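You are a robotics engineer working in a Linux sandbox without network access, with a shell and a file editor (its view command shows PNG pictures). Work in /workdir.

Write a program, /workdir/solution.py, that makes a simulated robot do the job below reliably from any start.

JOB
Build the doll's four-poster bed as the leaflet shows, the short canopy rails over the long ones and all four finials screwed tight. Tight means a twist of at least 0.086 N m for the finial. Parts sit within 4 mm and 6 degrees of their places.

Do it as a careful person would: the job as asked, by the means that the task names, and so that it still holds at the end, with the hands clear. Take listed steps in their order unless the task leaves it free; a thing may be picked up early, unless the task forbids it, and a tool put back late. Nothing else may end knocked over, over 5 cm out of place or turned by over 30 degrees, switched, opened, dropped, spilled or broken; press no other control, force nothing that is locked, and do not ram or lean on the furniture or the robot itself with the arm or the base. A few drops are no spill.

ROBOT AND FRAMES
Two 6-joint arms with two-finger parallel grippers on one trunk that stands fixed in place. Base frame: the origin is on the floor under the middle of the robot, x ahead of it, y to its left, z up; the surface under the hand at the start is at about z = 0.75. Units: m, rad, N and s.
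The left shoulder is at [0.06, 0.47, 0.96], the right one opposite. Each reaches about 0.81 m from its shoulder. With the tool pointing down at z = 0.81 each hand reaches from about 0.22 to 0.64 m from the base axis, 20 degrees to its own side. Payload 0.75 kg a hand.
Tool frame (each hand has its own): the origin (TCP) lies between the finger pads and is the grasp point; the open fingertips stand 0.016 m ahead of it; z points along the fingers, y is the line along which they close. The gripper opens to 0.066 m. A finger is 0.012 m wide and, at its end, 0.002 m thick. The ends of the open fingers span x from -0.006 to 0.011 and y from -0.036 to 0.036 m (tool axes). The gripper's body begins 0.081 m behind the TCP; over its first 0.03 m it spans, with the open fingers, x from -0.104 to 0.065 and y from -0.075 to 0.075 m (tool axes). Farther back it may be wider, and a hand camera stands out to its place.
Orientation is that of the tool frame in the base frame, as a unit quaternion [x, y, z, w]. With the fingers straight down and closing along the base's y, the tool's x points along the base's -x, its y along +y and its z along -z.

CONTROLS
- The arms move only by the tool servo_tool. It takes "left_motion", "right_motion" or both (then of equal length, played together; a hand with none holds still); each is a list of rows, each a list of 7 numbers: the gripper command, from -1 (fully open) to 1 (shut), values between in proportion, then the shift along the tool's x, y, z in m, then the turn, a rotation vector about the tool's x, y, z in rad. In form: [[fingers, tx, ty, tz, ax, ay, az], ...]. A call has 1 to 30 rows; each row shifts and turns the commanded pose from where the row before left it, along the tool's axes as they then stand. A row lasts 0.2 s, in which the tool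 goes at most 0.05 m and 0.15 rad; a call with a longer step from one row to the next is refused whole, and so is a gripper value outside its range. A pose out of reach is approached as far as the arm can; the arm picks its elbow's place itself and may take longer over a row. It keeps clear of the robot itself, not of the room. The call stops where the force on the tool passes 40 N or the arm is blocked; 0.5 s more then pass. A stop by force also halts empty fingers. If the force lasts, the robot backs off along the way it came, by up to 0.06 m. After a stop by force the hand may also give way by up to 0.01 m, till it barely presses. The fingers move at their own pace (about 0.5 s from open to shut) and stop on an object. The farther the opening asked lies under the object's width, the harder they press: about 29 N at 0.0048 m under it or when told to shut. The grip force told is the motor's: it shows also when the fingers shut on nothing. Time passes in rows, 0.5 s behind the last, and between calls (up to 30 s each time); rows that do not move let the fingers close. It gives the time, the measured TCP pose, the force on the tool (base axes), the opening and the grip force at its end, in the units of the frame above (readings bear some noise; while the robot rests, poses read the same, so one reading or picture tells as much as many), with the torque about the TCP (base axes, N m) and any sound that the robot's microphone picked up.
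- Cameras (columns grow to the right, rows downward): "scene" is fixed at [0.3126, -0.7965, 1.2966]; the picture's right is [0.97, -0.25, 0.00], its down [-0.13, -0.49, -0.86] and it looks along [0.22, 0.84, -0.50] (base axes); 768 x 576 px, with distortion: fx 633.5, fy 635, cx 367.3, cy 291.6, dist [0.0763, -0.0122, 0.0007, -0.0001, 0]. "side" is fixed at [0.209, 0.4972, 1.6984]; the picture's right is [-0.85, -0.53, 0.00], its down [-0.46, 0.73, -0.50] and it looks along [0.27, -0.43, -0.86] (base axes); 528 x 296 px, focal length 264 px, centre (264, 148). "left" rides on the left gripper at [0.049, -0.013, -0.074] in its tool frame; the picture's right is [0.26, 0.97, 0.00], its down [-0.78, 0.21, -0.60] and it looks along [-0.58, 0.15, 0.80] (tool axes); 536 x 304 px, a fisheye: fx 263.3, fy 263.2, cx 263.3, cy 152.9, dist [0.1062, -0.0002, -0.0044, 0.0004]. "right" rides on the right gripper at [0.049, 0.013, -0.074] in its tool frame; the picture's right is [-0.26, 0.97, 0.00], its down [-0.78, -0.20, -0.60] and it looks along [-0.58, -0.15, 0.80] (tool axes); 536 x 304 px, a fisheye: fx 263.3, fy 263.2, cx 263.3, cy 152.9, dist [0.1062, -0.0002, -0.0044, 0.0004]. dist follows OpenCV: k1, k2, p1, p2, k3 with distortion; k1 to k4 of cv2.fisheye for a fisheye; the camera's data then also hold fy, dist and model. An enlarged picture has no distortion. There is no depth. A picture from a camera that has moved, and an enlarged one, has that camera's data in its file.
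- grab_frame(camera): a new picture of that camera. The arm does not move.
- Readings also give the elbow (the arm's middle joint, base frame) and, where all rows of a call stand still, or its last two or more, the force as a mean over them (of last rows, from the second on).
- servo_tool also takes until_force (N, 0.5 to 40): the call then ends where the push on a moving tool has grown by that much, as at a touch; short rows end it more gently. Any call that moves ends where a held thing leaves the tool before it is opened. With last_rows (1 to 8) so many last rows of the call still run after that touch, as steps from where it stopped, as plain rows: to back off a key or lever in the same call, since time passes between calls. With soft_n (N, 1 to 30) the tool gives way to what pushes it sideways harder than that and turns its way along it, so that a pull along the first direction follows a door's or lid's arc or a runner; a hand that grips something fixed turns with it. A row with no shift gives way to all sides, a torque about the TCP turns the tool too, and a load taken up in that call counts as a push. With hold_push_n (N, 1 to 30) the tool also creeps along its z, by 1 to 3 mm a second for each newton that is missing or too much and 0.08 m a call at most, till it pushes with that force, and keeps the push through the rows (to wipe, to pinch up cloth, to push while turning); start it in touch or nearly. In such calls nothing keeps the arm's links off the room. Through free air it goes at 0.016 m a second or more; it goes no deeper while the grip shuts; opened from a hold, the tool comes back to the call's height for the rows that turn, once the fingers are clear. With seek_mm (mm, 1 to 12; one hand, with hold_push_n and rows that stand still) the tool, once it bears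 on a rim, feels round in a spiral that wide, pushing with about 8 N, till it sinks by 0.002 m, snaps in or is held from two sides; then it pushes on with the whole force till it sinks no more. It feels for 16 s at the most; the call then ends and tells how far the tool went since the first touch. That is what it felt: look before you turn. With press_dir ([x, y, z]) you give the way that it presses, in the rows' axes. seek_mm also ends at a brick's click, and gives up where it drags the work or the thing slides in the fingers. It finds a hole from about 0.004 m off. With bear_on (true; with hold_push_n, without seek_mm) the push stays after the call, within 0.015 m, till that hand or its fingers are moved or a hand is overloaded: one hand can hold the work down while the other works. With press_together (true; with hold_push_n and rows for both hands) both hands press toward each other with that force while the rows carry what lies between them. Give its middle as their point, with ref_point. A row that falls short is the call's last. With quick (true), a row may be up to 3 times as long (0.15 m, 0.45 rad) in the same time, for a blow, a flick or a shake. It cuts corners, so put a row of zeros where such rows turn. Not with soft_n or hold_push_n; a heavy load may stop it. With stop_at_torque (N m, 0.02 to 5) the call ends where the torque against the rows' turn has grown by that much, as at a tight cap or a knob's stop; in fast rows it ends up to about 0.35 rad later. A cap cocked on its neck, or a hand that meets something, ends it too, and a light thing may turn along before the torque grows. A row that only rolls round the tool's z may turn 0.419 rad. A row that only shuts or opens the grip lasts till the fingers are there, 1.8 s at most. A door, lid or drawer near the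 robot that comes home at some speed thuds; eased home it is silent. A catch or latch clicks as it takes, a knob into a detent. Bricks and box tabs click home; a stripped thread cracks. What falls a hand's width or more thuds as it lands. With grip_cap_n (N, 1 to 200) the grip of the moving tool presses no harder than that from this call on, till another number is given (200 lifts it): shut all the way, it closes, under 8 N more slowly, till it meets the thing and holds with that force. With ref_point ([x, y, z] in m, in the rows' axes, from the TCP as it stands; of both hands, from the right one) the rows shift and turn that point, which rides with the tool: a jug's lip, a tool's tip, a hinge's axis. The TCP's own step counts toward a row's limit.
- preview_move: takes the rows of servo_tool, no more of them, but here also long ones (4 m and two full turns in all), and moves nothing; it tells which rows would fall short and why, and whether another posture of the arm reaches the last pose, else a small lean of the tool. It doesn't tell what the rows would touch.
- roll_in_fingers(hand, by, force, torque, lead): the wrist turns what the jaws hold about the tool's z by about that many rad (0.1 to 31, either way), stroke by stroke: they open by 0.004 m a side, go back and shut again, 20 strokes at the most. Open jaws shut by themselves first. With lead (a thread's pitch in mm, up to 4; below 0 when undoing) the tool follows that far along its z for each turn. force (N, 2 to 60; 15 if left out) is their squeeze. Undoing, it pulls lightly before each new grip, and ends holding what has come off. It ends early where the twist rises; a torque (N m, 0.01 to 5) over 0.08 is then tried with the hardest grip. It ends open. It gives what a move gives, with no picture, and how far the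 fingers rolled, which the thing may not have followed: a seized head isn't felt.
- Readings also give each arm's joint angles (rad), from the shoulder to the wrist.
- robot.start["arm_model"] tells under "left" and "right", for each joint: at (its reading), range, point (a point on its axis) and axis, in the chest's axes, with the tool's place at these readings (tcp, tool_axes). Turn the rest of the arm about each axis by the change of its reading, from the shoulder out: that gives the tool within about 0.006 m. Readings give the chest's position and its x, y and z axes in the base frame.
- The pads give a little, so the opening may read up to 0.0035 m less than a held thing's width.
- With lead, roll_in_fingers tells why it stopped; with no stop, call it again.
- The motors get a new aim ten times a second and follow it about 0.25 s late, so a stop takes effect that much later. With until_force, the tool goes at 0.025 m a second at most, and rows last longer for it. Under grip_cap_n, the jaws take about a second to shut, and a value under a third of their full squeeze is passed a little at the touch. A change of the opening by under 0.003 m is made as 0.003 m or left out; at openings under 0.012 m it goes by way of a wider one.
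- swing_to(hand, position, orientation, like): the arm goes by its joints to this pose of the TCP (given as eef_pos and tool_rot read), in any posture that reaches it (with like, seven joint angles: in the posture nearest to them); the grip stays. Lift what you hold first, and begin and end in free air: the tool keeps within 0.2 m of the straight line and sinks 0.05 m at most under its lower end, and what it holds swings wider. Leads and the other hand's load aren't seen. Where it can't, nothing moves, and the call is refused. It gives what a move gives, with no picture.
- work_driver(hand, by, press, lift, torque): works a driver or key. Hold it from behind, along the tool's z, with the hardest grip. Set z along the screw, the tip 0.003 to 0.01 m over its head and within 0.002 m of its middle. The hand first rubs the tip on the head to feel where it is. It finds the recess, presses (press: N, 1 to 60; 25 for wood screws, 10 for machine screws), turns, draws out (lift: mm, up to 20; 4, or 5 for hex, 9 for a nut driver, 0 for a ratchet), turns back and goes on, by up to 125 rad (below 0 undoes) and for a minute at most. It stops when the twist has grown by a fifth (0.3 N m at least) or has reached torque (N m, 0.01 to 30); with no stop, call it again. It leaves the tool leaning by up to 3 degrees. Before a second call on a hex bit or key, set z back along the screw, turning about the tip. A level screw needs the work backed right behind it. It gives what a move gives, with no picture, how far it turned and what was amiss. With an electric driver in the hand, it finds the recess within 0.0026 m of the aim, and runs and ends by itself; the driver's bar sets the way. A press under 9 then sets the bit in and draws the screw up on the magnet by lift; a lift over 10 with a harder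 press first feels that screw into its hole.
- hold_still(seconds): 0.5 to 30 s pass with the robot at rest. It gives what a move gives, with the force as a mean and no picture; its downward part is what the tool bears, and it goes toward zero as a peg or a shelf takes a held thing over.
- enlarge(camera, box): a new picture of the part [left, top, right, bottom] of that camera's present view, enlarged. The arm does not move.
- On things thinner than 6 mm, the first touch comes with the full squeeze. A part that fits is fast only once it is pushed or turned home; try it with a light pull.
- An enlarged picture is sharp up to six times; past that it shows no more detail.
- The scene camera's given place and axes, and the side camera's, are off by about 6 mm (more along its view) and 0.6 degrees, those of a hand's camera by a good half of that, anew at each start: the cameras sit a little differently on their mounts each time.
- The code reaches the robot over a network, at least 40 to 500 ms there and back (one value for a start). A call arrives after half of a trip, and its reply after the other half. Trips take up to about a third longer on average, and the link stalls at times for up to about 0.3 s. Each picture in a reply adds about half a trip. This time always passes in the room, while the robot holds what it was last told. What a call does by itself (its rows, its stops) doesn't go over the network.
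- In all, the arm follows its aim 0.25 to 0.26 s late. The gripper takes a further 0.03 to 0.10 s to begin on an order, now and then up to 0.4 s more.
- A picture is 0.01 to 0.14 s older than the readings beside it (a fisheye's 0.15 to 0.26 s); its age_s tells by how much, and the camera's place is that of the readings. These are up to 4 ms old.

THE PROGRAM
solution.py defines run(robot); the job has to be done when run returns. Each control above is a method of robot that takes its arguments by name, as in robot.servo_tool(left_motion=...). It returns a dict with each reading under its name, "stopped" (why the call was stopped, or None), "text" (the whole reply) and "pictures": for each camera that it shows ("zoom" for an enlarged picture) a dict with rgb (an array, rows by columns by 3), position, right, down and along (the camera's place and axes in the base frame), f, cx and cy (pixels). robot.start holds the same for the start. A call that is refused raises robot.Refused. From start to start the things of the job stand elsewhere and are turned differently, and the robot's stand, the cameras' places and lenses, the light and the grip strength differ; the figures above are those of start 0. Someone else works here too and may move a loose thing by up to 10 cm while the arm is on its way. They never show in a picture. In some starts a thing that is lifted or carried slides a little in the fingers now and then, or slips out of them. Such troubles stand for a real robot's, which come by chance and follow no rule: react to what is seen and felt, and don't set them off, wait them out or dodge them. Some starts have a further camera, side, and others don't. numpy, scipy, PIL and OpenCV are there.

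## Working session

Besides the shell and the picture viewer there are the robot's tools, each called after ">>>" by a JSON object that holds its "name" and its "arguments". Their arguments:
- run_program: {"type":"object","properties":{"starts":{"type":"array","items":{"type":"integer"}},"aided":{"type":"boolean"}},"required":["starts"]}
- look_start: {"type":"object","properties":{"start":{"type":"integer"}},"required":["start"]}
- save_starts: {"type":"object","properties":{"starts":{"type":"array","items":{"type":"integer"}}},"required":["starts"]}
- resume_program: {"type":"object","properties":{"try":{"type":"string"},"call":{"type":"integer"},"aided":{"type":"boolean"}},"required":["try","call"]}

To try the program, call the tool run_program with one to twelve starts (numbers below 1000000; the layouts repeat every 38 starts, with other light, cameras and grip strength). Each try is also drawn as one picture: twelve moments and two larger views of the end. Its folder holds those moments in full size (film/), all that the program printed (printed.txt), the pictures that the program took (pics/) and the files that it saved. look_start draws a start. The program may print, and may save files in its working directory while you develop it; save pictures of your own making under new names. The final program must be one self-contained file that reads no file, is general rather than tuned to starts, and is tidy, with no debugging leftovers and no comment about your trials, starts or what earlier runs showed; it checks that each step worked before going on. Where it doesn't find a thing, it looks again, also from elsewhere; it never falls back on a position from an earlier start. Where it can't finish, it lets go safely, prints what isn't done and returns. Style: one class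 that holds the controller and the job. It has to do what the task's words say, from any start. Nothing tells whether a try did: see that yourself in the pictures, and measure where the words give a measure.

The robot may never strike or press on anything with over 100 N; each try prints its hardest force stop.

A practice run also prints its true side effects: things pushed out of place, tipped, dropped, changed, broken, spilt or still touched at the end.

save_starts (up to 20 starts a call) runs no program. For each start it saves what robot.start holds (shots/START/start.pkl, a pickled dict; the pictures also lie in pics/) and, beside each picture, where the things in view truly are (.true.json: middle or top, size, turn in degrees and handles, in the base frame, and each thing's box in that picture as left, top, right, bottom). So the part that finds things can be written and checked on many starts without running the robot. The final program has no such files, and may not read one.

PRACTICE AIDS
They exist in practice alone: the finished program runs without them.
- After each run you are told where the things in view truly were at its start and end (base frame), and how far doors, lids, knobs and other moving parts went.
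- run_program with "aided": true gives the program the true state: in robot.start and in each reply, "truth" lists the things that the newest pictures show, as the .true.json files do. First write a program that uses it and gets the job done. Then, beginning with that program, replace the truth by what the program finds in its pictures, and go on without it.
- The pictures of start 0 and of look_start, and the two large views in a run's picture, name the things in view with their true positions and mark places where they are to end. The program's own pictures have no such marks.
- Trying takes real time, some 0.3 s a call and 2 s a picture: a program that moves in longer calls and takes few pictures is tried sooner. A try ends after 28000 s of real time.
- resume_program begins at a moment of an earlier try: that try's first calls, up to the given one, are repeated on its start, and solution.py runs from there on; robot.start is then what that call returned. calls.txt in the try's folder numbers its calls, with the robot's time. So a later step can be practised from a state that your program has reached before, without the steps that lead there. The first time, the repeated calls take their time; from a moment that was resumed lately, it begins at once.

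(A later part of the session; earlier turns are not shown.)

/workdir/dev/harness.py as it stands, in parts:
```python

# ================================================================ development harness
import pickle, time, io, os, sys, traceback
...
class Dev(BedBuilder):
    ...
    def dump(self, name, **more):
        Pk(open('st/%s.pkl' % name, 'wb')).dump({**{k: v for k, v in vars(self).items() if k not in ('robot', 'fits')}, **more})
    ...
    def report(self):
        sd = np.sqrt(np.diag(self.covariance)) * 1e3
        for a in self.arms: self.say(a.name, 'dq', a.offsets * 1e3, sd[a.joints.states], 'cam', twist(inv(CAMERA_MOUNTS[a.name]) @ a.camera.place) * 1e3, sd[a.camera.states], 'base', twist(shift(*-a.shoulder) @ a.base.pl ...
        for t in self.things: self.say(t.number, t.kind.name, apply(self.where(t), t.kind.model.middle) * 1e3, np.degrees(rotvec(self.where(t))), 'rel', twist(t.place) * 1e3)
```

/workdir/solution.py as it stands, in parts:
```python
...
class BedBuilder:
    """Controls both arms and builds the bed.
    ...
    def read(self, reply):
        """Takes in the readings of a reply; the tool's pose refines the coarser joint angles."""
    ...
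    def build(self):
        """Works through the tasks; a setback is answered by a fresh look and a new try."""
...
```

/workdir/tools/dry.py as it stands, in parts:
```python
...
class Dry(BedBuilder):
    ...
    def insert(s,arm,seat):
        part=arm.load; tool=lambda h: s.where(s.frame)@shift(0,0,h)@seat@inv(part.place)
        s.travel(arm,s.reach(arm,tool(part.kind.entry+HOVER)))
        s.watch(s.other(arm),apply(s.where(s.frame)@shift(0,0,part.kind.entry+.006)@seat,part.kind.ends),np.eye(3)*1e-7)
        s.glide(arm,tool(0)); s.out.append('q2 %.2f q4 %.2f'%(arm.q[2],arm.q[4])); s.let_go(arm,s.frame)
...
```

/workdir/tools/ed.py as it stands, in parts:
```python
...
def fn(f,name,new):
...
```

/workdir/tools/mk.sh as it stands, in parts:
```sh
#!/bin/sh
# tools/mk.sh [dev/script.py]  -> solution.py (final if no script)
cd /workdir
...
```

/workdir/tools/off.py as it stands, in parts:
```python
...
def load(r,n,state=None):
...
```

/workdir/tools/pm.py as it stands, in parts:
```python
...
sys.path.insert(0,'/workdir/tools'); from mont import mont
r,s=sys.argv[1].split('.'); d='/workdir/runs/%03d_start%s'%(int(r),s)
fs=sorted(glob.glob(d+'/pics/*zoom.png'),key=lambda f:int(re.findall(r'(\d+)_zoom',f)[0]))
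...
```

```bash
cd /workdir && cat src/20_models.py; cat runs/033_start20/pics/985_zoom.json; cat tools/ed.py; cat dev/drop.py
```

```text
# ---------------------------------------------------------------- the kit (sizes in mm)

TABLE = 0.75
OTHER, RED, PALE, GREY, BRASS = range(5)  # materials
CORNERS = list(itertools.product((-135, 135), (80, -80)))
POCKETS = (-87, -29, 29, 87)
STUD = np.array([0, 0, 189 * MM])  # the top of a post


def spins(count):
    return turn(EZ, np.linspace(0, 2 * np.pi, count, endpoint=False))


def holds(width, points, depths, tilts, cost, faces=(pose(),), leans=(0,)):
    """Ways to grip a part across the y of some faces, at points that lie a depth beyond the TCP.

    With a lean the fingers close in askew, and the part swings square between them as it is lifted.
    """
    grips = []
    for (x, y, z), depth, tilt, face, flip, lean in itertools.product(points, depths, tilts, faces, spins(2), leans):
        at, askew = shift(x * MM, y * MM, z * MM) @ face @ turn(EY, np.pi - np.radians(tilt)) @ flip, abs(np.sin(lean))
        grips.append(Record(tool=at @ shift(-3 * MM, 0, -depth * MM), width=width * MM, span=(width + 11 * askew) * MM,
                            approach=at @ turn(EX, lean) @ shift(-3 * MM, 0, -(depth + 5.6 * askew) * MM),
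                            cost=cost(x + y, z, depth, tilt) + 16 * askew))
    return grips


def kind(name, model, grips=(), alike=2, entry=0, ends=((0, 0, 0),), rests=(pose(),), grain=2.5):
    """A sort of thing, with its shape and the grips that leave the hand room.

    It looks alike in so many turns about z, its ends enter their seat by entry, it can lie in the rests,
    and it is sought in pictures at the given grain.
    """
    def gap(tool, opening):
        balls = moved(tool, np.r_[hand_balls(1, opening), HAND_CAMERA * (1, -1, 1, 1)])
        return (distance(model, balls[:, :3]) - balls[:, 3]).min()

    grips = [g for g in grips if gap(g.tool, g.width + 16 * MM) > 5 * MM and gap(g.approach, g.span + 12 * MM) > 3 * MM]
    rests = [shift(*-apply(T, model.middle)[:2], -apply(T, model.corners)[:, 2].min()) @ T for T in rests]
    sort = Record(name=name, model=model, alike=spins(alike), entry=entry * MM, ends=np.array(ends) * MM,
                  rests=rests, grain=grain * MM, turned_over=pose())
    sort.grips, sort.widths, sort.approaches, sort.spans, sort.costs = (
        np.array([getattr(g, field) for g in grips]) for field in ('tool', 'width', 'approach', 'span', 'cost'))
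    return sort


def strip(name, length, width, height, stations, entry, holes=()):
    """A slat or a canopy rail."""
    rims = [circle(x, z, 3.45, (0, up), (0, up)) for x in holes for z, up in ((height, 1), (0, -1))]
    model = shape(blocks(RED if holes else PALE, [slab(0, 0, length, width, 0, height)]), marks=rims, rounding=0.8)
    points = [(x, 0, height / 2) for x in stations]
    grips = holds(width, points, (7, 17.5 - height / 2), range(-60, 61, 10),
                  lambda x, z, depth, tilt: (x / 100) ** 2 + (tilt / 60) ** 2 + depth / 3)
    grips += holds(height, points, (10,), range(-45, 46, 15), lambda x, *_: 4 + (x / 100) ** 2,
                   turn(EX, (np.pi / 2, -np.pi / 2)), (0, 0.3, -0.3, 0.6, -0.6))
    for roll in (0.12, 0.25, 0.45):
        grips += holds(width * np.cos(roll) + height * np.sin(roll), points, (10,), range(-30, 31, 15),
                       lambda x, *_: 4 + 30 * roll + (x / 100) ** 2, turn(EX, (roll, -roll)))
    sort = kind(name, model, grips, entry=entry, ends=np.outer(holes or (-76, 76), EX), rests=turn(EX, (0, np.pi / 2)),
                grain=length / 60)
    sort.turned_over = shift(0, 0, height * MM) @ turn(EX, np.pi)
    return sort


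def board(name, height):
    """A headboard or footboard."""
    def arch(y):
        return height - 89.4 + np.sqrt(89.4 ** 2 - y ** 2)
    tongue = [(-40, 13), (-40, 0), (40, 0), (40, 13)]
    panel = [(62, 13)] + [(y, arch(y)) for y in np.linspace(62, -62, 15)] + [(-62, 13)]
    model = shape(plate(RED, tongue + panel, 8, (slice(4), slice(4, None))), rounding=0.8)
    top, faces = [(0, y, arch(y) - 18) for y in (-44, -22, 0, 22, 44)], [turn(EZ, np.pi / 2)]
    rim = [(0, y, z) for y in (-54, -32, 0, 32, 54) for z in (arch(y) - 10, 8 + 13 * (abs(y) > 40))]
    grips = holds(8, top, (0,), range(-90, 91, 15), lambda x, z, depth, tilt: (x / 30) ** 2 + (tilt / 60) ** 2, faces)
    grips += holds(8, rim, (10,), range(-180, 180, 20), lambda *_: 7, faces, (0, 0.4, -0.4, 0.7, -0.7))
    leaning = turn(EY, np.radians((30, 60)))[:, None] @ turn(EX, np.radians((0, 90, 160, 200, 270)))
    return kind(name, model, grips, entry=13, ends=np.outer((-40, 40), EY), grain=5,
                rests=[*turn(EY, (0, np.pi / 2)), *leaning.reshape(-1, 4, 4)])


def post():
    profile = [(42, 7), (47, 10), (52, 7), (59, 9), (67, 9.9), (149, 6.9), (154, 9), (165, 9)]
    model = shape(blocks(RED, [slab(0, 0, 10.8, 10.8, 0, 17), slab(0, 0, 19.8, 19.8, 17, 42)]),
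                  turned(RED, profile, [-1]), turned(BRASS, [(165, 2.9), (188, 2.9), (189, 2)], [-1]), rounding=0.8)
    grips = [g for z in (72, 100, 128, 158) for g in holds(
        2 * np.interp(z, *np.transpose(profile)), [(0, 0, z)], (0,), (0, 20, 35, 50, 65, 80, 95, 115),
        lambda x, z, depth, tilt: z / 60 + (tilt / 70) ** 2, spins(16))]
    grips += [g for z in (72, 100, 128) for g in holds(
        2 * np.interp(z, *np.transpose(profile)), [(0, 0, z)], (9,), (50, 70, 90, 110, 130), lambda *_: 5, spins(16))]
    return kind('post', model, grips, alike=4, entry=17, rests=turn(EY, np.radians((0, 65, 90, 115))), grain=3.2)


def finial():
    profile = [(0, 7.5), (3.5, 10.5), (12, 10.5), (17.5, 9.4), (22.5, 5.5), (26, 1.3)]
    model = shape(turned(BRASS, profile, range(5)), marks=[circle(0, 26, 1.3, (0, 1), (0, 1))])
    grips = holds(21, [(0, 0, 9.5)], (5, 10), (0, 15, 25, 35, 45, 55, 65, 78, 90, 110),
                  lambda x, z, depth, tilt: (tilt / 50) ** 2 + depth / 10, spins(24))
    grips += holds(26, [(0, 0, 13)], (10,), (0,), lambda *_: 6, spins(24) @ turn(EX, np.pi / 2))
    return kind('finial', model, grips, alike=24, entry=2.8, rests=turn(EY, (0, np.radians(95))))


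def frame():
    beams = [slab(x, y, 26, 26, 24, 60) for x, y in CORNERS]
    beams += [slab(0, y, 250, 16, 28, 56) for y in (-80, 80)] + [slab(x, 0, 20, 140, 28, 56) for x in (-135, 135)]
    cuts = [slab(x, y, 11.4, 11.4, 42, 70) for x, y in CORNERS]
    cuts += [slab(x, 0, 8.4, 80.4, 42, 70) for x in (-135, 135)] + [slab(x, 0, 27, 164.2, 50, 70) for x in POCKETS]
    feet = Record(solids=blocks(RED, [slab(x, y, 16, 16, 0, 24) for x, y in CORNERS]).solids, edges=[], flanks=[])
    return kind('frame', shape(blocks(RED, beams, cuts), feet, rounding=0.5), grain=6)


def tray(name, base, fittings, contents):
    """A tray of the kit with the parts that come on it, as (kind, x, y, z); only its upper edges show well."""
    pieces = [blocks(GREY, [base]), blocks(PALE, fittings)]
    for piece in pieces:
        piece.edges = [e for e in piece.edges if e[0, 8] + e[0, 11] > 0]
    result = kind(name, shape(*pieces, rounding=1), alike=1, grain=5.7)
    result.contents = [(sort, shift(x * MM, y * MM, z * MM)) for sort, x, y, z in contents]
    return result


FRAME, POST, FINIAL = frame(), post(), finial()
HEADBOARD, FOOTBOARD = board('headboard', 105), board('footboard', 68)
SLAT = strip('slat', 163, 26, 10, (-66, -50, -30, 0, 30, 50, 66), 6)
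LONG_RAIL = strip('long rail', 298, 18, 8, range(-105, 106, 35), 24, (-135, 135))
SHORT_RAIL = strip('short rail', 188, 18, 8, (-72, -50, -25, 0, 25, 50, 72), 16, (-80, 80))
TRAYS = [
    tray('rail tray', slab(0, 0, 322, 84, 0, 8), [slab(x, 0, 10, 76, 8, 16) for x in (-90, 90)],
         [(LONG_RAIL, 0, y, 16) for y in (-26, 26)]),
    tray('slat tray', slab(0, 0, 210, 330, 0, 8), [slab(x, 0, 10, 316, 8, 16) for x in (-50, 50)],
         [(SLAT, 0, y, 16) for y in (-142, -84, -26, 32)] + [(SHORT_RAIL, 0, y, 16) for y in (88, 142)]),
    tray('post tray', slab(0, 4.5, 230, 301, 0, 8), [slab(0, 0, 170, 132, 8, 22), slab(0, 135, 210, 34, 8, 26)],
         [(HEADBOARD, -45, 0, 9), (FOOTBOARD, 45, 0, 9)] + [(POST, x, 135, 9) for x in (-84, -28, 28, 84)])]
ROBOT_STAND = kind('stand', shape(blocks(OTHER, [slab(-100, 0, 580, 1400, 0, 835)]
                                         + [slab(20, y, 290, 220, 835, 990) for y in (-470, 470)])))
LEAFLET = kind('leaflet', shape(plate(OTHER, [(140, 0), (340, 0), (295, 280), (280, 280)], 500)))

# The leaflet's steps, as (kind, seat). The frame's x points to the foot end, its y away from the robot.
STEPS = [(sort, shift(x * MM, y * MM, z * MM) @ turn(EZ, np.radians(yaw))) for sort, x, y, z, yaw in (
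    [(SLAT, x, 0, 50, 90) for x in POCKETS]
    + [(HEADBOARD, -135, 0, 43, 0), (FOOTBOARD, 135, 0, 43, 0)]
    + [(POST, x, y, 43, 0) for x, y in CORNERS]
    + [(LONG_RAIL, 0, y, 208, 0) for y in (80, -80)]
    + [(SHORT_RAIL, x, 0, 216, 90) for x in (-135, 135)]
    + [(FINIAL, x, y, 230, 0) for x, y in CORNERS])]

PATCHES = [np.array([x, y]) for x in (0.36, 0.6) for y in (-0.5, -0.25, 0, 0.25, 0.5)]  # these cover the table
INLAND = 0.42  # from here on, what falls is safe from the table's near edge
BACK = shift(0, 0, -0.045)  # where the tool waits before it closes in on a part
HOVER = 0.015  # how far a carried part stays over its seat
CANOPY = 0.224  # the height of the short rails' tops, where the finials end up
PITCH = 0.001  # of the finials' thread
TIGHT = 0.086  # the twist that a finial must bear, in N m
NOTCHES = 48  # a finial is turned in so many steps to the full turn
LIGHT, FIRM, UNCAPPED = 6, 25, 200  # limits for the grip, in N
EMPTY = 0.003  # fingers that shut farther than this hold nothing
PLAY = 0.012  # how much wider than a part the fingers open
CRAMPED = 20  # the cost of a grip that leaves less room than is wanted
COVERED = 60  # the cost of taking a part from under another
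{"position": [0.477, -0.1763, 1.0676], "right": [0.0527, -0.9985, -0.0111], "down": [-0.8181, -0.0495, 0.5729], "along": [-0.5727, -0.0212, -0.8195], "f": 420.1, "cx": 272.6, "cy": 409.4, "age_s": 0.225}def sub(f,a,b,n=1):
    p='/workdir/'+(f if '/' in f else __import__('glob').glob('/workdir/src/'+f+'*')[0][9:]); s=open(p).read()
    assert s.count(a)>=1 and (n==0 or s.count(a)==n),(f,s.count(a),a[:60]); open(p,'w').write(s.replace(a,b))
def fn(f,name,new):
    "replace a whole function or method"
    import re
    p='/workdir/'+(f if '/' in f else __import__('glob').glob('/workdir/src/'+f+'*')[0][9:]); L=open(p).read().split('\n')
    i=[k for k,l in enumerate(L) if re.match(r'\s*def '+name+r'\(',l)]; assert len(i)==1,(name,i); i=i[0]
    ind=len(L[i])-len(L[i].lstrip()); j=i+1
    while j<len(L) and (not L[j].strip() or len(L[j])-len(L[j].lstrip())>ind): j+=1
    while not L[j-1].strip(): j-=1
    if L[i-1].strip().startswith('@'): i-=1
    L[i:j]=new.strip('\n').split('\n') if new else []
    if not new: del L[i-(1 if ind else 2):i]
    open(p,'w').write('\n'.join(L))
class Drop(Dev):
    armed = None; lifted = False
    def command(self, arm, aims, grip=None, **o):
        if self.armed is not None and arm.load and self.lifted:
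            if self.armed >= len(aims): self.armed -= len(aims); return super().command(arm, aims, grip, **o)
            n, self.armed = self.armed, None
            aims = list(aims[:n + 2]); path = [arm.aim] + aims
            tools = links(np.array(path))[-1]; rows = []
            for k, step in enumerate(inv(tools[:-1]) @ tools[1:]):
                g = 1.0 if k < len(aims) - 2 else 1 - 2 * (arm.opening + .006) / WIDEST
                m = 2 if np.linalg.norm(twist(step)[:3]) > .049 or np.linalg.norm(twist(step)[3:]) > .149 else 1
                rows += [[float(g), *(twist(step) / m).tolist()]] * m
            self.read(self.robot.servo_tool(**{arm.name + '_motion': rows})); arm.aim = path[-1]
            self.say('INJECTED drop of', arm.load.kind.name, arm.load.number, apply(self.where(arm.load), arm.load.kind.model.middle) * 1e3)
            raise RuntimeError('injected')
        return super().command(arm, aims, grip, **o)
    def pick(self, arm, part, n):
        self.lifted = False; self.armed = None
        if part.number not in self.victims and self.dice.random() < self.odds[part.kind.name]: self.armed = int(self.dice.integers(1, 8))
        self.victims.append(part.number)
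        super().pick(arm, part, n); self.lifted = True
    def tasks(self):
        return [t for t in super().tasks() if t[1] not in (self.tighten, self.check) and not (t[1] == self.install and any(t[2] is STEPS[k] for k in self.skipped)) and not (t[1] == self.search and t[2][0] in self.gone)]
    def tell(self):
        for t in self.robot.truth:
            if t['tilt'] > 3 and t['name'] != 'finial': self.say('truth', t['name'], np.array(t['centre']) * 1e3, t['yaw'], t['tilt'])
    def search(self, thing):
        super().search(thing); self.tell()
        if self.is_lost(thing): self.say('GONE', thing.kind.name, thing.number)
def run(robot):
    import json
    cfg = json.load(open('/workdir/dev/cfg.json'))
    d = Drop(robot); d.until = 90; d.victims, d.skipped, d.gone = [], cfg.get('skip', []), []; d.odds = cfg['odds']
    d.dice = np.random.default_rng(int(os.getcwd().split('start')[-1]))
    sys.stdout = open('out.txt', 'w')
    try:
        fails, shaken = [], False
        while tasks := d.tasks():
            w, m, a = ('recover', d.recover, ()) if shaken else tasks[0]
            shaken = not d.attempt(w, m, *a)
            k = next((k for k, s in enumerate(STEPS) for t in tasks if t[2] is s), -1); fails += [k] * shaken
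            d.shunned = d.shunned + [a.q for a in d.arms] if shaken else [] if m == d.install else d.shunned
            if fails.count(k) > 3:
                d.say('GIVEUP', k); d.skipped.append(k); d.gone += filter(d.is_lost, d.things)
                if 5 < k < 14 or k < 0: break
    except Exception: traceback.print_exc(file=sys.stdout)
    d.dump('end')
```

```bash
cd /workdir && cp -r src tmp/src_v8_sweep && python3 - <<'E'
import sys; sys.path.insert(0,'tools')
from ed import *
fn('70','sweeps',''); fn('75','best_sweep',''); fn('75','sweep_out','')
E
diff -ru tmp/src_v8/75_handling.py src/75_handling.py; diff -ru tmp/src_v8/70_planning.py src/70_planning.py
cat > dev/rec.py <<'E'


# ================================================================ development recorder
import pickle, os, time
class Rec:
    def __init__(s, robot):
        s.r = robot; s.start = robot.start; s.Refused = robot.Refused; s.n = 0; s.f = open('rec.pkl', 'wb'); s.put('start', {}, robot.start)
    def put(s, name, k, r):
        q = dict(r); q['pictures'] = {c: {a: b for a, b in p.items() if a != 'rgb'} for c, p in (r.get('pictures') or {}).items()}
        pickle.dump((s.n, name, k, q), s.f); s.f.flush()
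    def __getattr__(s, name):
        def call(**k):
            if os.path.exists('/workdir/dev/STOP'): raise KeyError('stop')
            try: r = getattr(s.r, name)(**k)
            except s.Refused as e: s.put(name, k, {'refused': str(e)}); raise
            s.n += 1; s.put(name, k, r); return r
        return call
def run(robot):
    BedBuilder(Rec(robot)).build()
E
cat > tools/mkrec.sh <<'E'
#!/bin/sh
# final code + reply recorder -> solution.py
cd /workdir
tools/mk.sh >/dev/null; cat $(ls src/*.py | grep -v 90_run) dev/rec.py > solution.py
python3 -m py_compile solution.py && wc -l solution.py
E
chmod +x tools/mkrec.sh
cat > tools/replay.py <<'E'
"""tools/replay.py 36.58 : replays a recorded try offline with the debug harness -> st/, ov/, log.txt in its folder"""
import sys, os, pickle
run, start = sys.argv[1].split('.'); d = '/workdir/runs/%03d_start%s' % (int(run), start); os.chdir(d)
src = open('solution.py').read().split('# ================================================================ development')[0]
exec(compile(src + open('/workdir/dev/harness.py').read(), 'solution.py', 'exec'))
class Refused(Exception): pass
class Fake:
    Refused = Refused
    def __init__(s):
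        s.f = open('rec.pkl', 'rb'); s.start = s.next('start', {})
    def next(s, name, k):
        n, nm, kk, r = pickle.load(s.f)
        assert nm == name and kk.keys() == k.keys() and all(np.allclose(kk[a], k[a], atol=2e-4) if not isinstance(k[a], str) else k[a] == kk[a] for a in k), ('diverged', n, nm, name)
        if 'refused' in r: raise Refused(r['refused'])
        for c, p in r['pictures'].items():
            im = cv2.imread('pics/%03d_%s.png' % (n, c))
            if im is not None: p['rgb'] = np.ascontiguousarray(im[..., ::-1])
        return r
    def __getattr__(s, name): return lambda **k: s.next(name, k)
if os.path.exists('log.txt'): os.remove('log.txt')
dv = Dev(Fake())
try: dv.build()
except Exception: traceback.print_exc(file=sys.stdout)
dv.report(); dv.dump('end')
E
rm -rf runs/031_start86/pics runs/031_start86/ov runs/031_start86/st/v* runs/032_start*/pics runs/032_start*/ov runs/032_start*/st/v* runs/033_start2[0234]/pics
tools/mkrec.sh; time python3 tools/dry.py 3 9
```

```text
--- tmp/src_v8/70_planning.py	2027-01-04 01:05:29.826606286 +0000
+++ src/70_planning.py	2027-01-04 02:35:20.491975881 +0000
@@ -101,17 +101,23 @@
         costs += self.peril(part, places) + 100 * (apply(places, [part.kind.model.middle])[:, 0, 2] - TABLE)
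         return Record(cost=costs.min() + 12, given=a, place=places[costs.argmin()], taker=None) if len(costs) else None
 
+    def prospect(self, part, move):
+        """The cost of taking a part up once it has been pushed along; endless if something is in its way."""
+        sort, place = part.kind, move @ self.where(part)
+        before, after = self.room(moved(np.array([self.where(part), place]), sort.model.balls), [part])
+        if after < min(before, 0) - 3 * MM:
+            return np.inf
+        cost = min(self.grip_costs(arm, part, place @ sort.approaches, sort.spans).min() for arm in self.arms)
+        return min(cost, 3 * CRAMPED) + 3 * self.peril(part, place)
+
     def pushes(self, part):
         """Ways to push a part along with the fingertips, the cheaper the better it can be taken afterward."""
-        sort, place, count = part.kind, self.where(part), 300
-        balls, middle = moved(place, sort.model.balls), apply(place, sort.model.middle)
+        middle, count = apply(self.where(part), part.kind.model.middle), 300
         for ahead in (turn(EZ, self.random.random()) @ spins(24))[:, :3, 0]:
             move = shift(*ahead * self.random.uniform(0.025, 0.06))
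-            if self.room(moved(move, balls), [part]) < min(self.room(balls, [part]), 0) - 3 * MM:
+            onward = self.prospect(part, move)
+            if np.isinf(onward):
                 continue
-            tools = move @ place @ sort.approaches
-            onward = min(self.grip_costs(arm, part, tools, sort.spans).min() for arm in self.arms)
-            onward = min(onward, 3 * CRAMPED) + 3 * self.peril(part, move @ place)
             rays = ahead + np.outer(self.random.uniform(-0.012, 0.012, count), EZ)
             depths = self.cast(middle - ahead, rays, [part])[0]
             rear = depths < depths.min() + 4 * MM
2116 solution.py
3 [514. -69.] calls 178 rows 1928 overs 5 downs 0 cpu 53 l11/t45 r43/t0 l21/t25 r17/t45
9 [476.   5.] calls 175 rows 2065 overs 3 downs 1 cpu 70 l16/t45 r43/t0 r19/t35 l43/t0
real	2m6.376s
user	2m1.502s
sys	0m4.542s
```

>>> {"name": "run_program", "arguments": {"starts": [58,59,60,61,62,63,94,95,96,97], "aided": true}}

```text
start 58: the program ran to its end; ended at 2492 s after 1213 calls; force stops 0; side effects: none; picture: runs/036_start58/film.png
truly, at the start (base frame, m): doll bed frame middle [0.525, -0.052, 0.78], turned -95.0 degrees; bed slat middle [0.323, 0.264, 0.771], turned -93.0 degrees; bed slat middle [0.381, 0.261, 0.771], turned -93.0 degrees; bed slat middle [0.439, 0.258, 0.771], turned -93.0 degrees; bed slat middle [0.497, 0.255, 0.771], turned -93.0 degrees; doll bed headboard middle [0.45, -0.31, 0.811], turned -90.0 degrees; doll bed footboard middle [0.45, -0.4, 0.793], turned -90.0 degrees; bedpost middle [0.585, -0.271, 0.853], turned -90.0 degrees; bedpost middle [0.585, -0.327, 0.853], turned -90.0 degrees; bedpost middle [0.585, -0.383, 0.853], turned -90.0 degrees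; bedpost middle [0.585, -0.439, 0.853], turned -90.0 degrees; long canopy rail middle [0.321, -0.038, 0.77], turned -94.0 degrees; short canopy rail middle [0.553, 0.251, 0.77], turned -93.0 degrees; long canopy rail middle [0.373, -0.042, 0.77], turned -94.0 degrees; short canopy rail middle [0.607, 0.248, 0.77], turned -93.0 degrees; finial middle [0.345, -0.258, 0.768], turned -54.0 degrees
truly, at the end (base frame, m): doll bed frame middle [0.532, -0.052, 0.78], turned -94.0 degrees; bed slat middle [0.535, -0.023, 0.805], turned 176.0 degrees; bed slat middle [0.539, 0.034, 0.805], turned 176.0 degrees; bed slat middle [0.531, -0.081, 0.805], turned 176.0 degrees; bed slat middle [0.527, -0.139, 0.805], turned 176.0 degrees; doll bed headboard middle [0.542, 0.082, 0.845], turned 86.0 degrees; doll bed footboard middle [0.523, -0.187, 0.827], turned -94.0 degrees; bedpost middle [0.603, -0.192, 0.887], turned -7.0 degrees; bedpost middle [0.621, 0.077, 0.887], turned 173.0 degrees; bedpost middle [0.443, -0.181, 0.887], turned -96.0 degrees; bedpost middle [0.462, 0.088, 0.887], turned -97.0 degrees; long canopy rail middle [0.453, -0.046, 0.962], turned -94.0 degrees; short canopy rail middle [0.541, 0.083, 0.97], turned -4.0 degrees; long canopy rail middle [0.612, -0.058, 0.962], turned -94.0 degrees; short canopy rail middle [0.524, -0.187, 0.97], turned 176.0 degrees; finial middle [0.621, 0.077, 0.987], turned 103.0 degrees
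Setback while trying to fit a finial: the right arm fell short: out of reach

start 59: the program ran to its end; ended at 2596 s after 1084 calls; force stops 0; side effects: dollbed rail board tipped; dollbed rail board on the floor; dollbed post0 is still touched; dollbed long0 is still touched; picture: runs/036_start59/film.png
truly, at the start (base frame, m): doll bed frame middle [0.547, 0.0, 0.78], turned -91.0 degrees; bed slat middle [0.381, 0.29, 0.771], turned -90.0 degrees; bed slat middle [0.439, 0.29, 0.771], turned -90.0 degrees; bed slat middle [0.497, 0.29, 0.771], turned -90.0 degrees; bed slat middle [0.555, 0.29, 0.771], turned -90.0 degrees; doll bed headboard middle [0.506, -0.261, 0.811], turned -90.0 degrees; doll bed footboard middle [0.506, -0.351, 0.793], turned -90.0 degrees; bedpost middle [0.641, -0.222, 0.853], turned -90.0 degrees; bedpost middle [0.641, -0.278, 0.853], turned -90.0 degrees; bedpost middle [0.641, -0.334, 0.853], turned -90.0 degrees; bedpost middle [0.641, -0.39, 0.853], turned -90.0 degrees; long canopy rail middle [0.358, -0.002, 0.77], turned -88.0 degrees; short canopy rail middle [0.611, 0.29, 0.77], turned -90.0 degrees; long canopy rail middle [0.41, 0.0, 0.77], turned -88.0 degrees; short canopy rail middle [0.665, 0.29, 0.77], turned -90.0 degrees; finial middle [0.455, -0.16, 0.76], turned 97.0 degrees
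truly, at the end (base frame, m): doll bed frame middle [0.314, 0.147, 0.754], turned -95.0 degrees; bed slat middle [0.311, 0.233, 0.78], turned -6.0 degrees; bed slat middle [0.306, 0.175, 0.778], turned 174.0 degrees; bed slat middle [0.301, 0.118, 0.775], turned -6.0 degrees; bed slat middle [0.296, 0.06, 0.773], turned 174.0 degrees; doll bed headboard middle [0.299, 0.281, 0.819], turned 85.0 degrees; doll bed footboard middle [0.283, 0.012, 0.791], turned -95.0 degrees; bedpost middle [0.189, 0.023, 0.817], turned -96.0 degrees; bedpost middle [0.328, 0.005, 0.878], turned -95.0 degrees; bedpost middle [0.206, 0.289, 0.824], turned -95.0 degrees; bedpost middle [0.352, 0.274, 0.888], turned -6.0 degrees; long canopy rail middle [0.415, -0.401, 1.247], turned -169.0 degrees; short canopy rail middle [0.616, 0.31, 0.77], turned -100.0 degrees; long canopy rail middle [0.306, 0.139, 0.95], turned -95.0 degrees; short canopy rail middle [0.67, 0.3, 0.77], turned -100.0 degrees; finial middle [0.455, -0.16, 0.76], turned 97.0 degrees
Setback while trying to fit a long rail: the left arm finds no clear way
Setback while trying to find a frame: the bed frame is not to be seen
Setback while trying to find a frame: the bed frame is not to be seen
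Setback while trying to find a frame: the bed frame is not to be seen
Setback while trying to find a frame: the bed frame is not to be seen
Setback while trying to find a frame: the bed frame is not to be seen
Setback while trying to find a frame: the bed frame is not to be seen
Setback while trying to let go: there is no room to put the long rail down
Not done: find a frame; find a long rail; find a slat; find a slat; find a slat; find a slat; find a headboard; find a footboard; find a post; find a post; find a post; find a post; fit a long rail; fit a short rail; fit a short rail; fit a finial; fit a finial; fit a finial; fit a finial; tighten a finial; tighten a finial; tighten a finial; tighten a finial; check the finished bed

start 60: the program ran to its end; ended at 2384 s after 1240 calls; force stops 0; side effects: none; picture: runs/036_start60/film.png
truly, at the start (base frame, m): doll bed frame middle [0.525, -0.006, 0.78], turned -90.0 degrees; bed slat middle [0.319, 0.281, 0.771], turned -87.0 degrees; bed slat middle [0.377, 0.284, 0.771], turned -87.0 degrees; bed slat middle [0.435, 0.286, 0.771], turned -87.0 degrees; bed slat middle [0.493, 0.289, 0.771], turned -87.0 degrees; doll bed headboard middle [0.45, -0.26, 0.811], turned -90.0 degrees; doll bed footboard middle [0.45, -0.35, 0.793], turned -90.0 degrees; bedpost middle [0.585, -0.221, 0.853], turned -90.0 degrees; bedpost middle [0.585, -0.277, 0.853], turned -90.0 degrees; bedpost middle [0.585, -0.333, 0.853], turned -90.0 degrees; bedpost middle [0.585, -0.389, 0.853], turned -90.0 degrees; long canopy rail middle [0.317, 0.0, 0.77], turned -90.0 degrees; short canopy rail middle [0.548, 0.292, 0.77], turned -87.0 degrees; long canopy rail middle [0.369, 0.0, 0.77], turned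 -90.0 degrees; short canopy rail middle [0.602, 0.294, 0.77], turned -87.0 degrees; finial middle [0.372, -0.171, 0.763], turned 81.0 degrees
truly, at the end (base frame, m): doll bed frame middle [0.532, -0.01, 0.78], turned -92.0 degrees; bed slat middle [0.531, -0.039, 0.805], turned 178.0 degrees; bed slat middle [0.533, 0.019, 0.805], turned 178.0 degrees; bed slat middle [0.536, 0.077, 0.805], turned -2.0 degrees; bed slat middle [0.528, -0.097, 0.805], turned 177.0 degrees; doll bed headboard middle [0.537, 0.125, 0.845], turned 88.0 degrees; doll bed footboard middle [0.526, -0.145, 0.827], turned -93.0 degrees; bedpost middle [0.457, 0.128, 0.887], turned -4.0 degrees; bedpost middle [0.446, -0.141, 0.887], turned -5.0 degrees; bedpost middle [0.606, -0.148, 0.887], turned -95.0 degrees; bedpost middle [0.618, 0.121, 0.887], turned -95.0 degrees; long canopy rail middle [0.612, -0.013, 0.962], turned -92.0 degrees; short canopy rail middle [0.527, -0.145, 0.97], turned 177.0 degrees; long canopy rail middle [0.452, -0.007, 0.962], turned -92.0 degrees; short canopy rail middle [0.538, 0.124, 0.97], turned -2.0 degrees; finial middle [0.606, -0.148, 0.987], turned 33.0 degrees

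start 61: the program ran to its end; ended at 2590 s after 1172 calls; force stops 0; side effects: none; picture: runs/036_start61/film.png
truly, at the start (base frame, m): doll bed frame middle [0.507, -0.037, 0.78], turned -86.0 degrees; bed slat middle [0.33, 0.267, 0.771], turned -95.0 degrees; bed slat middle [0.388, 0.262, 0.771], turned -95.0 degrees; bed slat middle [0.446, 0.256, 0.771], turned -95.0 degrees; bed slat middle [0.503, 0.251, 0.771], turned -95.0 degrees; doll bed headboard middle [0.452, -0.303, 0.811], turned -90.0 degrees; doll bed footboard middle [0.452, -0.393, 0.793], turned -90.0 degrees; bedpost middle [0.586, -0.263, 0.853], turned -90.0 degrees; bedpost middle [0.587, -0.319, 0.853], turned -90.0 degrees; bedpost middle [0.587, -0.375, 0.853], turned -90.0 degrees; bedpost middle [0.587, -0.431, 0.853], turned -90.0 degrees; long canopy rail middle [0.317, -0.05, 0.77], turned -90.0 degrees; short canopy rail middle [0.559, 0.246, 0.77], turned -95.0 degrees; long canopy rail middle [0.369, -0.05, 0.77], turned -90.0 degrees; short canopy rail middle [0.613, 0.241, 0.77], turned -95.0 degrees; finial middle [0.345, -0.247, 0.768], turned -98.0 degrees
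truly, at the end (base frame, m): doll bed frame middle [0.506, -0.042, 0.78], turned -88.0 degrees; bed slat middle [0.503, 0.045, 0.805], turned -178.0 degrees; bed slat middle [0.505, -0.013, 0.805], turned -178.0 degrees; bed slat middle [0.507, -0.071, 0.805], turned -178.0 degrees; bed slat middle [0.509, -0.128, 0.805], turned -178.0 degrees; doll bed headboard middle [0.501, 0.093, 0.845], turned 92.0 degrees; doll bed footboard middle [0.511, -0.176, 0.827], turned -88.0 degrees; bedpost middle [0.421, 0.091, 0.887], turned -90.0 degrees; bedpost middle [0.581, 0.096, 0.887], turned 180.0 degrees; bedpost middle [0.591, -0.174, 0.888], turned -1.0 degrees; bedpost middle [0.43, -0.179, 0.888], turned -90.0 degrees; long canopy rail middle [0.586, -0.039, 0.962], turned -88.0 degrees; short canopy rail middle [0.501, 0.094, 0.97], turned 1.0 degrees; long canopy rail middle [0.425, -0.044, 0.962], turned -88.0 degrees; short canopy rail middle [0.51, -0.177, 0.97], turned -178.0 degrees; finial middle [0.591, -0.174, 0.987], turned -125.0 degrees

start 62: the program ran to its end; ended at 2328 s after 1191 calls; force stops 0; side effects: none; picture: runs/036_start62/film.png
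truly, at the start (base frame, m): doll bed frame middle [0.52, -0.002, 0.78], turned -99.0 degrees; bed slat middle [0.325, 0.31, 0.771], turned -94.0 degrees; bed slat middle [0.382, 0.305, 0.771], turned -94.0 degrees; bed slat middle [0.44, 0.301, 0.771], turned -94.0 degrees; bed slat middle [0.498, 0.296, 0.771], turned -94.0 degrees; doll bed headboard middle [0.45, -0.26, 0.811], turned -90.0 degrees; doll bed footboard middle [0.45, -0.35, 0.793], turned -90.0 degrees; bedpost middle [0.585, -0.221, 0.853], turned -90.0 degrees; bedpost middle [0.585, -0.277, 0.853], turned -90.0 degrees; bedpost middle [0.585, -0.333, 0.853], turned -90.0 degrees; bedpost middle [0.585, -0.389, 0.853], turned -90.0 degrees; long canopy rail middle [0.312, 0.002, 0.77], turned -91.0 degrees; short canopy rail middle [0.554, 0.292, 0.77], turned -94.0 degrees; long canopy rail middle [0.364, 0.001, 0.77], turned -91.0 degrees; short canopy rail middle [0.608, 0.288, 0.77], turned -94.0 degrees; finial middle [0.29, -0.188, 0.76], turned -157.0 degrees
truly, at the end (base frame, m): doll bed frame middle [0.522, -0.002, 0.78], turned -100.0 degrees; bed slat middle [0.506, -0.088, 0.805], turned -10.0 degrees; bed slat middle [0.527, 0.026, 0.805], turned 170.0 degrees; bed slat middle [0.517, -0.031, 0.805], turned -10.0 degrees; bed slat middle [0.537, 0.083, 0.805], turned -10.0 degrees; doll bed headboard middle [0.546, 0.13, 0.845], turned 80.0 degrees; doll bed footboard middle [0.497, -0.135, 0.827], turned -100.0 degrees; bedpost middle [0.576, -0.149, 0.887], turned -13.0 degrees; bedpost middle [0.624, 0.116, 0.887], turned -12.0 degrees; bedpost middle [0.419, -0.121, 0.888], turned -13.0 degrees; bedpost middle [0.467, 0.145, 0.888], turned -103.0 degrees; long canopy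 rail middle [0.601, -0.017, 0.962], turned -100.0 degrees; short canopy rail middle [0.497, -0.135, 0.97], turned 169.0 degrees; long canopy rail middle [0.443, 0.012, 0.962], turned -100.0 degrees; short canopy rail middle [0.545, 0.131, 0.97], turned -10.0 degrees; finial middle [0.419, -0.12, 0.987], turned 149.0 degrees

start 63: the program ran to its end; ended at 3041 s after 1310 calls; force stops 0; side effects: none; picture: runs/036_start63/film.png
truly, at the start (base frame, m): doll bed frame middle [0.544, 0.026, 0.78], turned 93.0 degrees; bed slat middle [0.329, 0.31, 0.771], turned -87.0 degrees; bed slat middle [0.387, 0.314, 0.771], turned -87.0 degrees; bed slat middle [0.445, 0.317, 0.771], turned -87.0 degrees; bed slat middle [0.503, 0.321, 0.771], turned -87.0 degrees; doll bed headboard middle [0.45, -0.26, 0.811], turned -90.0 degrees; doll bed footboard middle [0.45, -0.35, 0.793], turned -90.0 degrees; bedpost middle [0.585, -0.221, 0.853], turned -90.0 degrees; bedpost middle [0.585, -0.277, 0.853], turned -90.0 degrees; bedpost middle [0.585, -0.333, 0.853], turned -90.0 degrees; bedpost middle [0.585, -0.389, 0.853], turned -90.0 degrees; long canopy rail middle [0.313, -0.009, 0.77], turned -88.0 degrees; short canopy rail middle [0.559, 0.324, 0.77], turned -87.0 degrees; long canopy rail middle [0.365, -0.008, 0.77], turned -88.0 degrees; short canopy rail middle [0.613, 0.327, 0.77], turned -87.0 degrees; finial middle [0.372, -0.226, 0.768], turned 135.0 degrees
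truly, at the end (base frame, m): doll bed frame middle [0.539, 0.025, 0.78], turned 89.0 degrees; bed slat middle [0.54, 0.054, 0.805], turned 179.0 degrees; bed slat middle [0.539, -0.004, 0.805], turned 179.0 degrees; bed slat middle [0.54, 0.112, 0.805], turned -1.0 degrees; bed slat middle [0.539, -0.062, 0.805], turned 179.0 degrees; doll bed headboard middle [0.541, 0.16, 0.845], turned 90.0 degrees; doll bed footboard middle [0.538, -0.11, 0.827], turned -91.0 degrees; bedpost middle [0.458, -0.109, 0.887], turned -94.0 degrees; bedpost middle [0.621, 0.159, 0.887], turned 176.0 degrees; bedpost middle [0.618, -0.111, 0.887], turned -93.0 degrees; bedpost middle [0.461, 0.161, 0.887], turned -93.0 degrees; long canopy rail middle [0.619, 0.025, 0.962], turned -91.0 degrees; short canopy rail middle [0.537, -0.11, 0.97], turned 179.0 degrees; long canopy rail middle [0.46, 0.026, 0.962], turned -91.0 degrees; short canopy rail middle [0.54, 0.161, 0.97], turned -1.0 degrees; finial middle [0.461, 0.161, 0.987], turned -139.0 degrees

start 94: the program ran to its end; ended at 2469 s after 1257 calls; force stops 0; side effects: none; picture: runs/036_start94/film.png
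truly, at the start (base frame, m): doll bed frame middle [0.52, -0.053, 0.78], turned -84.0 degrees; bed slat middle [0.321, 0.245, 0.771], turned -90.0 degrees; bed slat middle [0.379, 0.245, 0.771], turned -90.0 degrees; bed slat middle [0.437, 0.245, 0.771], turned -90.0 degrees; bed slat middle [0.495, 0.245, 0.771], turned -90.0 degrees; doll bed headboard middle [0.45, -0.31, 0.811], turned -90.0 degrees; doll bed footboard middle [0.45, -0.4, 0.793], turned -90.0 degrees; bedpost middle [0.585, -0.271, 0.853], turned -90.0 degrees; bedpost middle [0.585, -0.327, 0.853], turned -90.0 degrees; bedpost middle [0.585, -0.383, 0.853], turned -90.0 degrees; bedpost middle [0.585, -0.439, 0.853], turned -90.0 degrees; long canopy rail middle [0.311, -0.043, 0.77], turned -88.0 degrees; short canopy rail middle [0.551, 0.245, 0.77], turned -90.0 degrees; long canopy rail middle [0.363, -0.041, 0.77], turned -88.0 degrees; short canopy rail middle [0.605, 0.245, 0.77], turned -90.0 degrees; finial middle [0.307, -0.282, 0.768], turned -97.0 degrees
truly, at the end (base frame, m): doll bed frame middle [0.529, -0.064, 0.78], turned -90.0 degrees; bed slat middle [0.529, 0.024, 0.805], turned 180.0 degrees; bed slat middle [0.529, -0.092, 0.805], turned 0.0 degrees; bed slat middle [0.529, -0.15, 0.805], turned 180.0 degrees; bed slat middle [0.529, -0.034, 0.805], turned 0.0 degrees; doll bed headboard middle [0.529, 0.071, 0.845], turned 90.0 degrees; doll bed footboard middle [0.529, -0.199, 0.827], turned -90.0 degrees; bedpost middle [0.609, -0.199, 0.887], turned -92.0 degrees; bedpost middle [0.449, -0.198, 0.887], turned -1.0 degrees; bedpost middle [0.449, 0.071, 0.887], turned 177.0 degrees; bedpost middle [0.609, 0.071, 0.887], turned -92.0 degrees; long canopy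 rail middle [0.449, -0.063, 0.962], turned -90.0 degrees; short canopy rail middle [0.529, -0.198, 0.97], turned 179.0 degrees; long canopy rail middle [0.609, -0.064, 0.962], turned -90.0 degrees; short canopy rail middle [0.528, 0.071, 0.97], turned 0.0 degrees; finial middle [0.609, -0.199, 0.987], turned -136.0 degrees
Setback while trying to tighten a finial: the left arm fell short: stopped in row 13 (left hand): the held thing left the tool; the commanded pose is now the measured one

start 95: the program ran to its end; ended at 2683 s after 1162 calls; force stops 0; side effects: none; picture: runs/036_start95/film.png
truly, at the start (base frame, m): doll bed frame middle [0.514, -0.012, 0.78], turned -90.0 degrees; bed slat middle [0.331, 0.26, 0.771], turned -89.0 degrees; bed slat middle [0.389, 0.261, 0.771], turned -89.0 degrees; bed slat middle [0.447, 0.262, 0.771], turned -89.0 degrees; bed slat middle [0.505, 0.263, 0.771], turned -89.0 degrees; doll bed headboard middle [0.45, -0.31, 0.811], turned -90.0 degrees; doll bed footboard middle [0.45, -0.4, 0.793], turned -90.0 degrees; bedpost middle [0.585, -0.271, 0.853], turned -90.0 degrees; bedpost middle [0.585, -0.327, 0.853], turned -90.0 degrees; bedpost middle [0.585, -0.383, 0.853], turned -90.0 degrees; bedpost middle [0.585, -0.439, 0.853], turned -90.0 degrees; long canopy rail middle [0.311, -0.046, 0.77], turned -93.0 degrees; short canopy rail middle [0.561, 0.264, 0.77], turned -89.0 degrees; long canopy rail middle [0.363, -0.048, 0.77], turned -93.0 degrees; short canopy rail middle [0.615, 0.264, 0.77], turned -89.0 degrees; finial middle [0.323, -0.217, 0.76], turned 104.0 degrees
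truly, at the end (base frame, m): doll bed frame middle [0.511, -0.016, 0.78], turned -94.0 degrees; bed slat middle [0.513, 0.013, 0.805], turned 176.0 degrees; bed slat middle [0.517, 0.071, 0.805], turned -4.0 degrees; bed slat middle [0.509, -0.045, 0.805], turned -4.0 degrees; bed slat middle [0.505, -0.102, 0.805], turned 176.0 degrees; doll bed headboard middle [0.52, 0.119, 0.845], turned 86.0 degrees; doll bed footboard middle [0.502, -0.15, 0.827], turned -94.0 degrees; bedpost middle [0.44, 0.124, 0.887], turned -6.0 degrees; bedpost middle [0.422, -0.145, 0.887], turned -6.0 degrees; bedpost middle [0.582, -0.156, 0.887], turned -98.0 degrees; bedpost middle [0.6, 0.114, 0.887], turned -97.0 degrees; long canopy rail middle [0.43, -0.011, 0.962], turned -94.0 degrees; short canopy rail middle [0.502, -0.151, 0.97], turned 176.0 degrees; long canopy rail middle [0.59, -0.02, 0.962], turned -94.0 degrees; short canopy rail middle [0.519, 0.119, 0.97], turned -4.0 degrees; finial middle [0.422, -0.145, 0.987], turned -25.0 degrees
Setback while trying to fit a finial: the right arm fell short: stopped in row 5 (right hand): the held thing left the tool; the commanded pose is now the measured one
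Setback while trying to recover: a part has slipped out of the fingers

start 96: the program ran to its end; ended at 2540 s after 1249 calls; force stops 1, the hardest at 40 N; side effects: none; picture: runs/036_start96/film.png
truly, at the start (base frame, m): doll bed frame middle [0.525, -0.052, 0.78], turned -95.0 degrees; bed slat middle [0.323, 0.264, 0.771], turned -93.0 degrees; bed slat middle [0.381, 0.261, 0.771], turned -93.0 degrees; bed slat middle [0.439, 0.258, 0.771], turned -93.0 degrees; bed slat middle [0.497, 0.255, 0.771], turned -93.0 degrees; doll bed headboard middle [0.45, -0.31, 0.811], turned -90.0 degrees; doll bed footboard middle [0.45, -0.4, 0.793], turned -90.0 degrees; bedpost middle [0.585, -0.271, 0.853], turned -90.0 degrees; bedpost middle [0.585, -0.327, 0.853], turned -90.0 degrees; bedpost middle [0.585, -0.383, 0.853], turned -90.0 degrees; bedpost middle [0.585, -0.439, 0.853], turned -90.0 degrees; long canopy rail middle [0.321, -0.038, 0.77], turned -94.0 degrees; short canopy rail middle [0.553, 0.251, 0.77], turned -93.0 degrees; long canopy rail middle [0.373, -0.042, 0.77], turned -94.0 degrees; short canopy rail middle [0.607, 0.248, 0.77], turned -93.0 degrees; finial middle [0.345, -0.258, 0.768], turned -54.0 degrees
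truly, at the end (base frame, m): doll bed frame middle [0.53, -0.054, 0.78], turned -96.0 degrees; bed slat middle [0.54, 0.032, 0.805], turned 174.0 degrees; bed slat middle [0.534, -0.026, 0.805], turned 174.0 degrees; bed slat middle [0.521, -0.141, 0.805], turned -6.0 degrees; bed slat middle [0.527, -0.083, 0.805], turned 174.0 degrees; doll bed headboard middle [0.545, 0.08, 0.845], turned 84.0 degrees; doll bed footboard middle [0.515, -0.189, 0.827], turned -96.0 degrees; bedpost middle [0.595, -0.197, 0.887], turned -9.0 degrees; bedpost middle [0.436, -0.18, 0.887], turned -100.0 degrees; bedpost middle [0.465, 0.088, 0.887], turned -99.0 degrees; bedpost middle [0.624, 0.071, 0.887], turned -100.0 degrees; long canopy rail middle [0.451, -0.046, 0.962], turned -96.0 degrees; short canopy rail middle [0.545, 0.08, 0.97], turned -7.0 degrees; long canopy rail middle [0.609, -0.063, 0.962], turned -96.0 degrees; short canopy rail middle [0.514, -0.189, 0.97], turned 173.0 degrees; finial middle [0.595, -0.197, 0.987], turned -109.0 degrees
Setback while trying to fit a headboard: the headboard has slid in the fingers
Setback while trying to fit a headboard: the right arm fell short: stopped in row 2 (right hand): the force on the tool passed its limit at 40 N (the readings are from after the stop) (hand on the other arm); the commanded pose is now the measured one
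Setback while trying to fit a finial: no finial is to be seen

start 97: the program ran to its end; ended at 2485 s after 1308 calls; force stops 0; side effects: none; picture: runs/036_start97/film.png
truly, at the start (base frame, m): doll bed frame middle [0.547, 0.0, 0.78], turned -91.0 degrees; bed slat middle [0.381, 0.29, 0.771], turned -90.0 degrees; bed slat middle [0.439, 0.29, 0.771], turned -90.0 degrees; bed slat middle [0.497, 0.29, 0.771], turned -90.0 degrees; bed slat middle [0.555, 0.29, 0.771], turned -90.0 degrees; doll bed headboard middle [0.506, -0.261, 0.811], turned -90.0 degrees; doll bed footboard middle [0.506, -0.351, 0.793], turned -90.0 degrees; bedpost middle [0.641, -0.222, 0.853], turned -90.0 degrees; bedpost middle [0.641, -0.278, 0.853], turned -90.0 degrees; bedpost middle [0.641, -0.334, 0.853], turned -90.0 degrees; bedpost middle [0.641, -0.39, 0.853], turned -90.0 degrees; long canopy rail middle [0.358, -0.002, 0.77], turned -88.0 degrees; short canopy rail middle [0.611, 0.29, 0.77], turned -90.0 degrees; long canopy rail middle [0.41, 0.0, 0.77], turned -88.0 degrees; short canopy rail middle [0.665, 0.29, 0.77], turned -90.0 degrees; finial middle [0.455, -0.16, 0.76], turned 97.0 degrees
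truly, at the end (base frame, m): doll bed frame middle [0.551, -0.006, 0.78], turned -91.0 degrees; bed slat middle [0.552, 0.023, 0.805], turned 179.0 degrees; bed slat middle [0.553, 0.081, 0.805], turned -1.0 degrees; bed slat middle [0.55, -0.035, 0.805], turned 179.0 degrees; bed slat middle [0.549, -0.093, 0.805], turned 179.0 degrees; doll bed headboard middle [0.553, 0.129, 0.845], turned 89.0 degrees; doll bed footboard middle [0.548, -0.141, 0.827], turned -91.0 degrees; bedpost middle [0.468, -0.139, 0.887], turned -93.0 degrees; bedpost middle [0.628, -0.143, 0.888], turned -94.0 degrees; bedpost middle [0.633, 0.127, 0.887], turned -3.0 degrees; bedpost middle [0.473, 0.13, 0.887], turned -94.0 degrees; long canopy rail middle [0.63, -0.007, 0.962], turned -91.0 degrees; short canopy rail middle [0.553, 0.129, 0.97], turned -1.0 degrees; long canopy rail middle [0.47, -0.004, 0.962], turned -91.0 degrees; short canopy rail middle [0.548, -0.141, 0.97], turned 179.0 degrees; finial middle [0.468, -0.139, 0.987], turned -68.0 degrees
Setback while trying to fit a finial: the right arm fell short: stopped in row 6 (right hand): the held thing left the tool; the commanded pose is now the measured one
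Setback while trying to recover: a part has slipped out of the fingers
```

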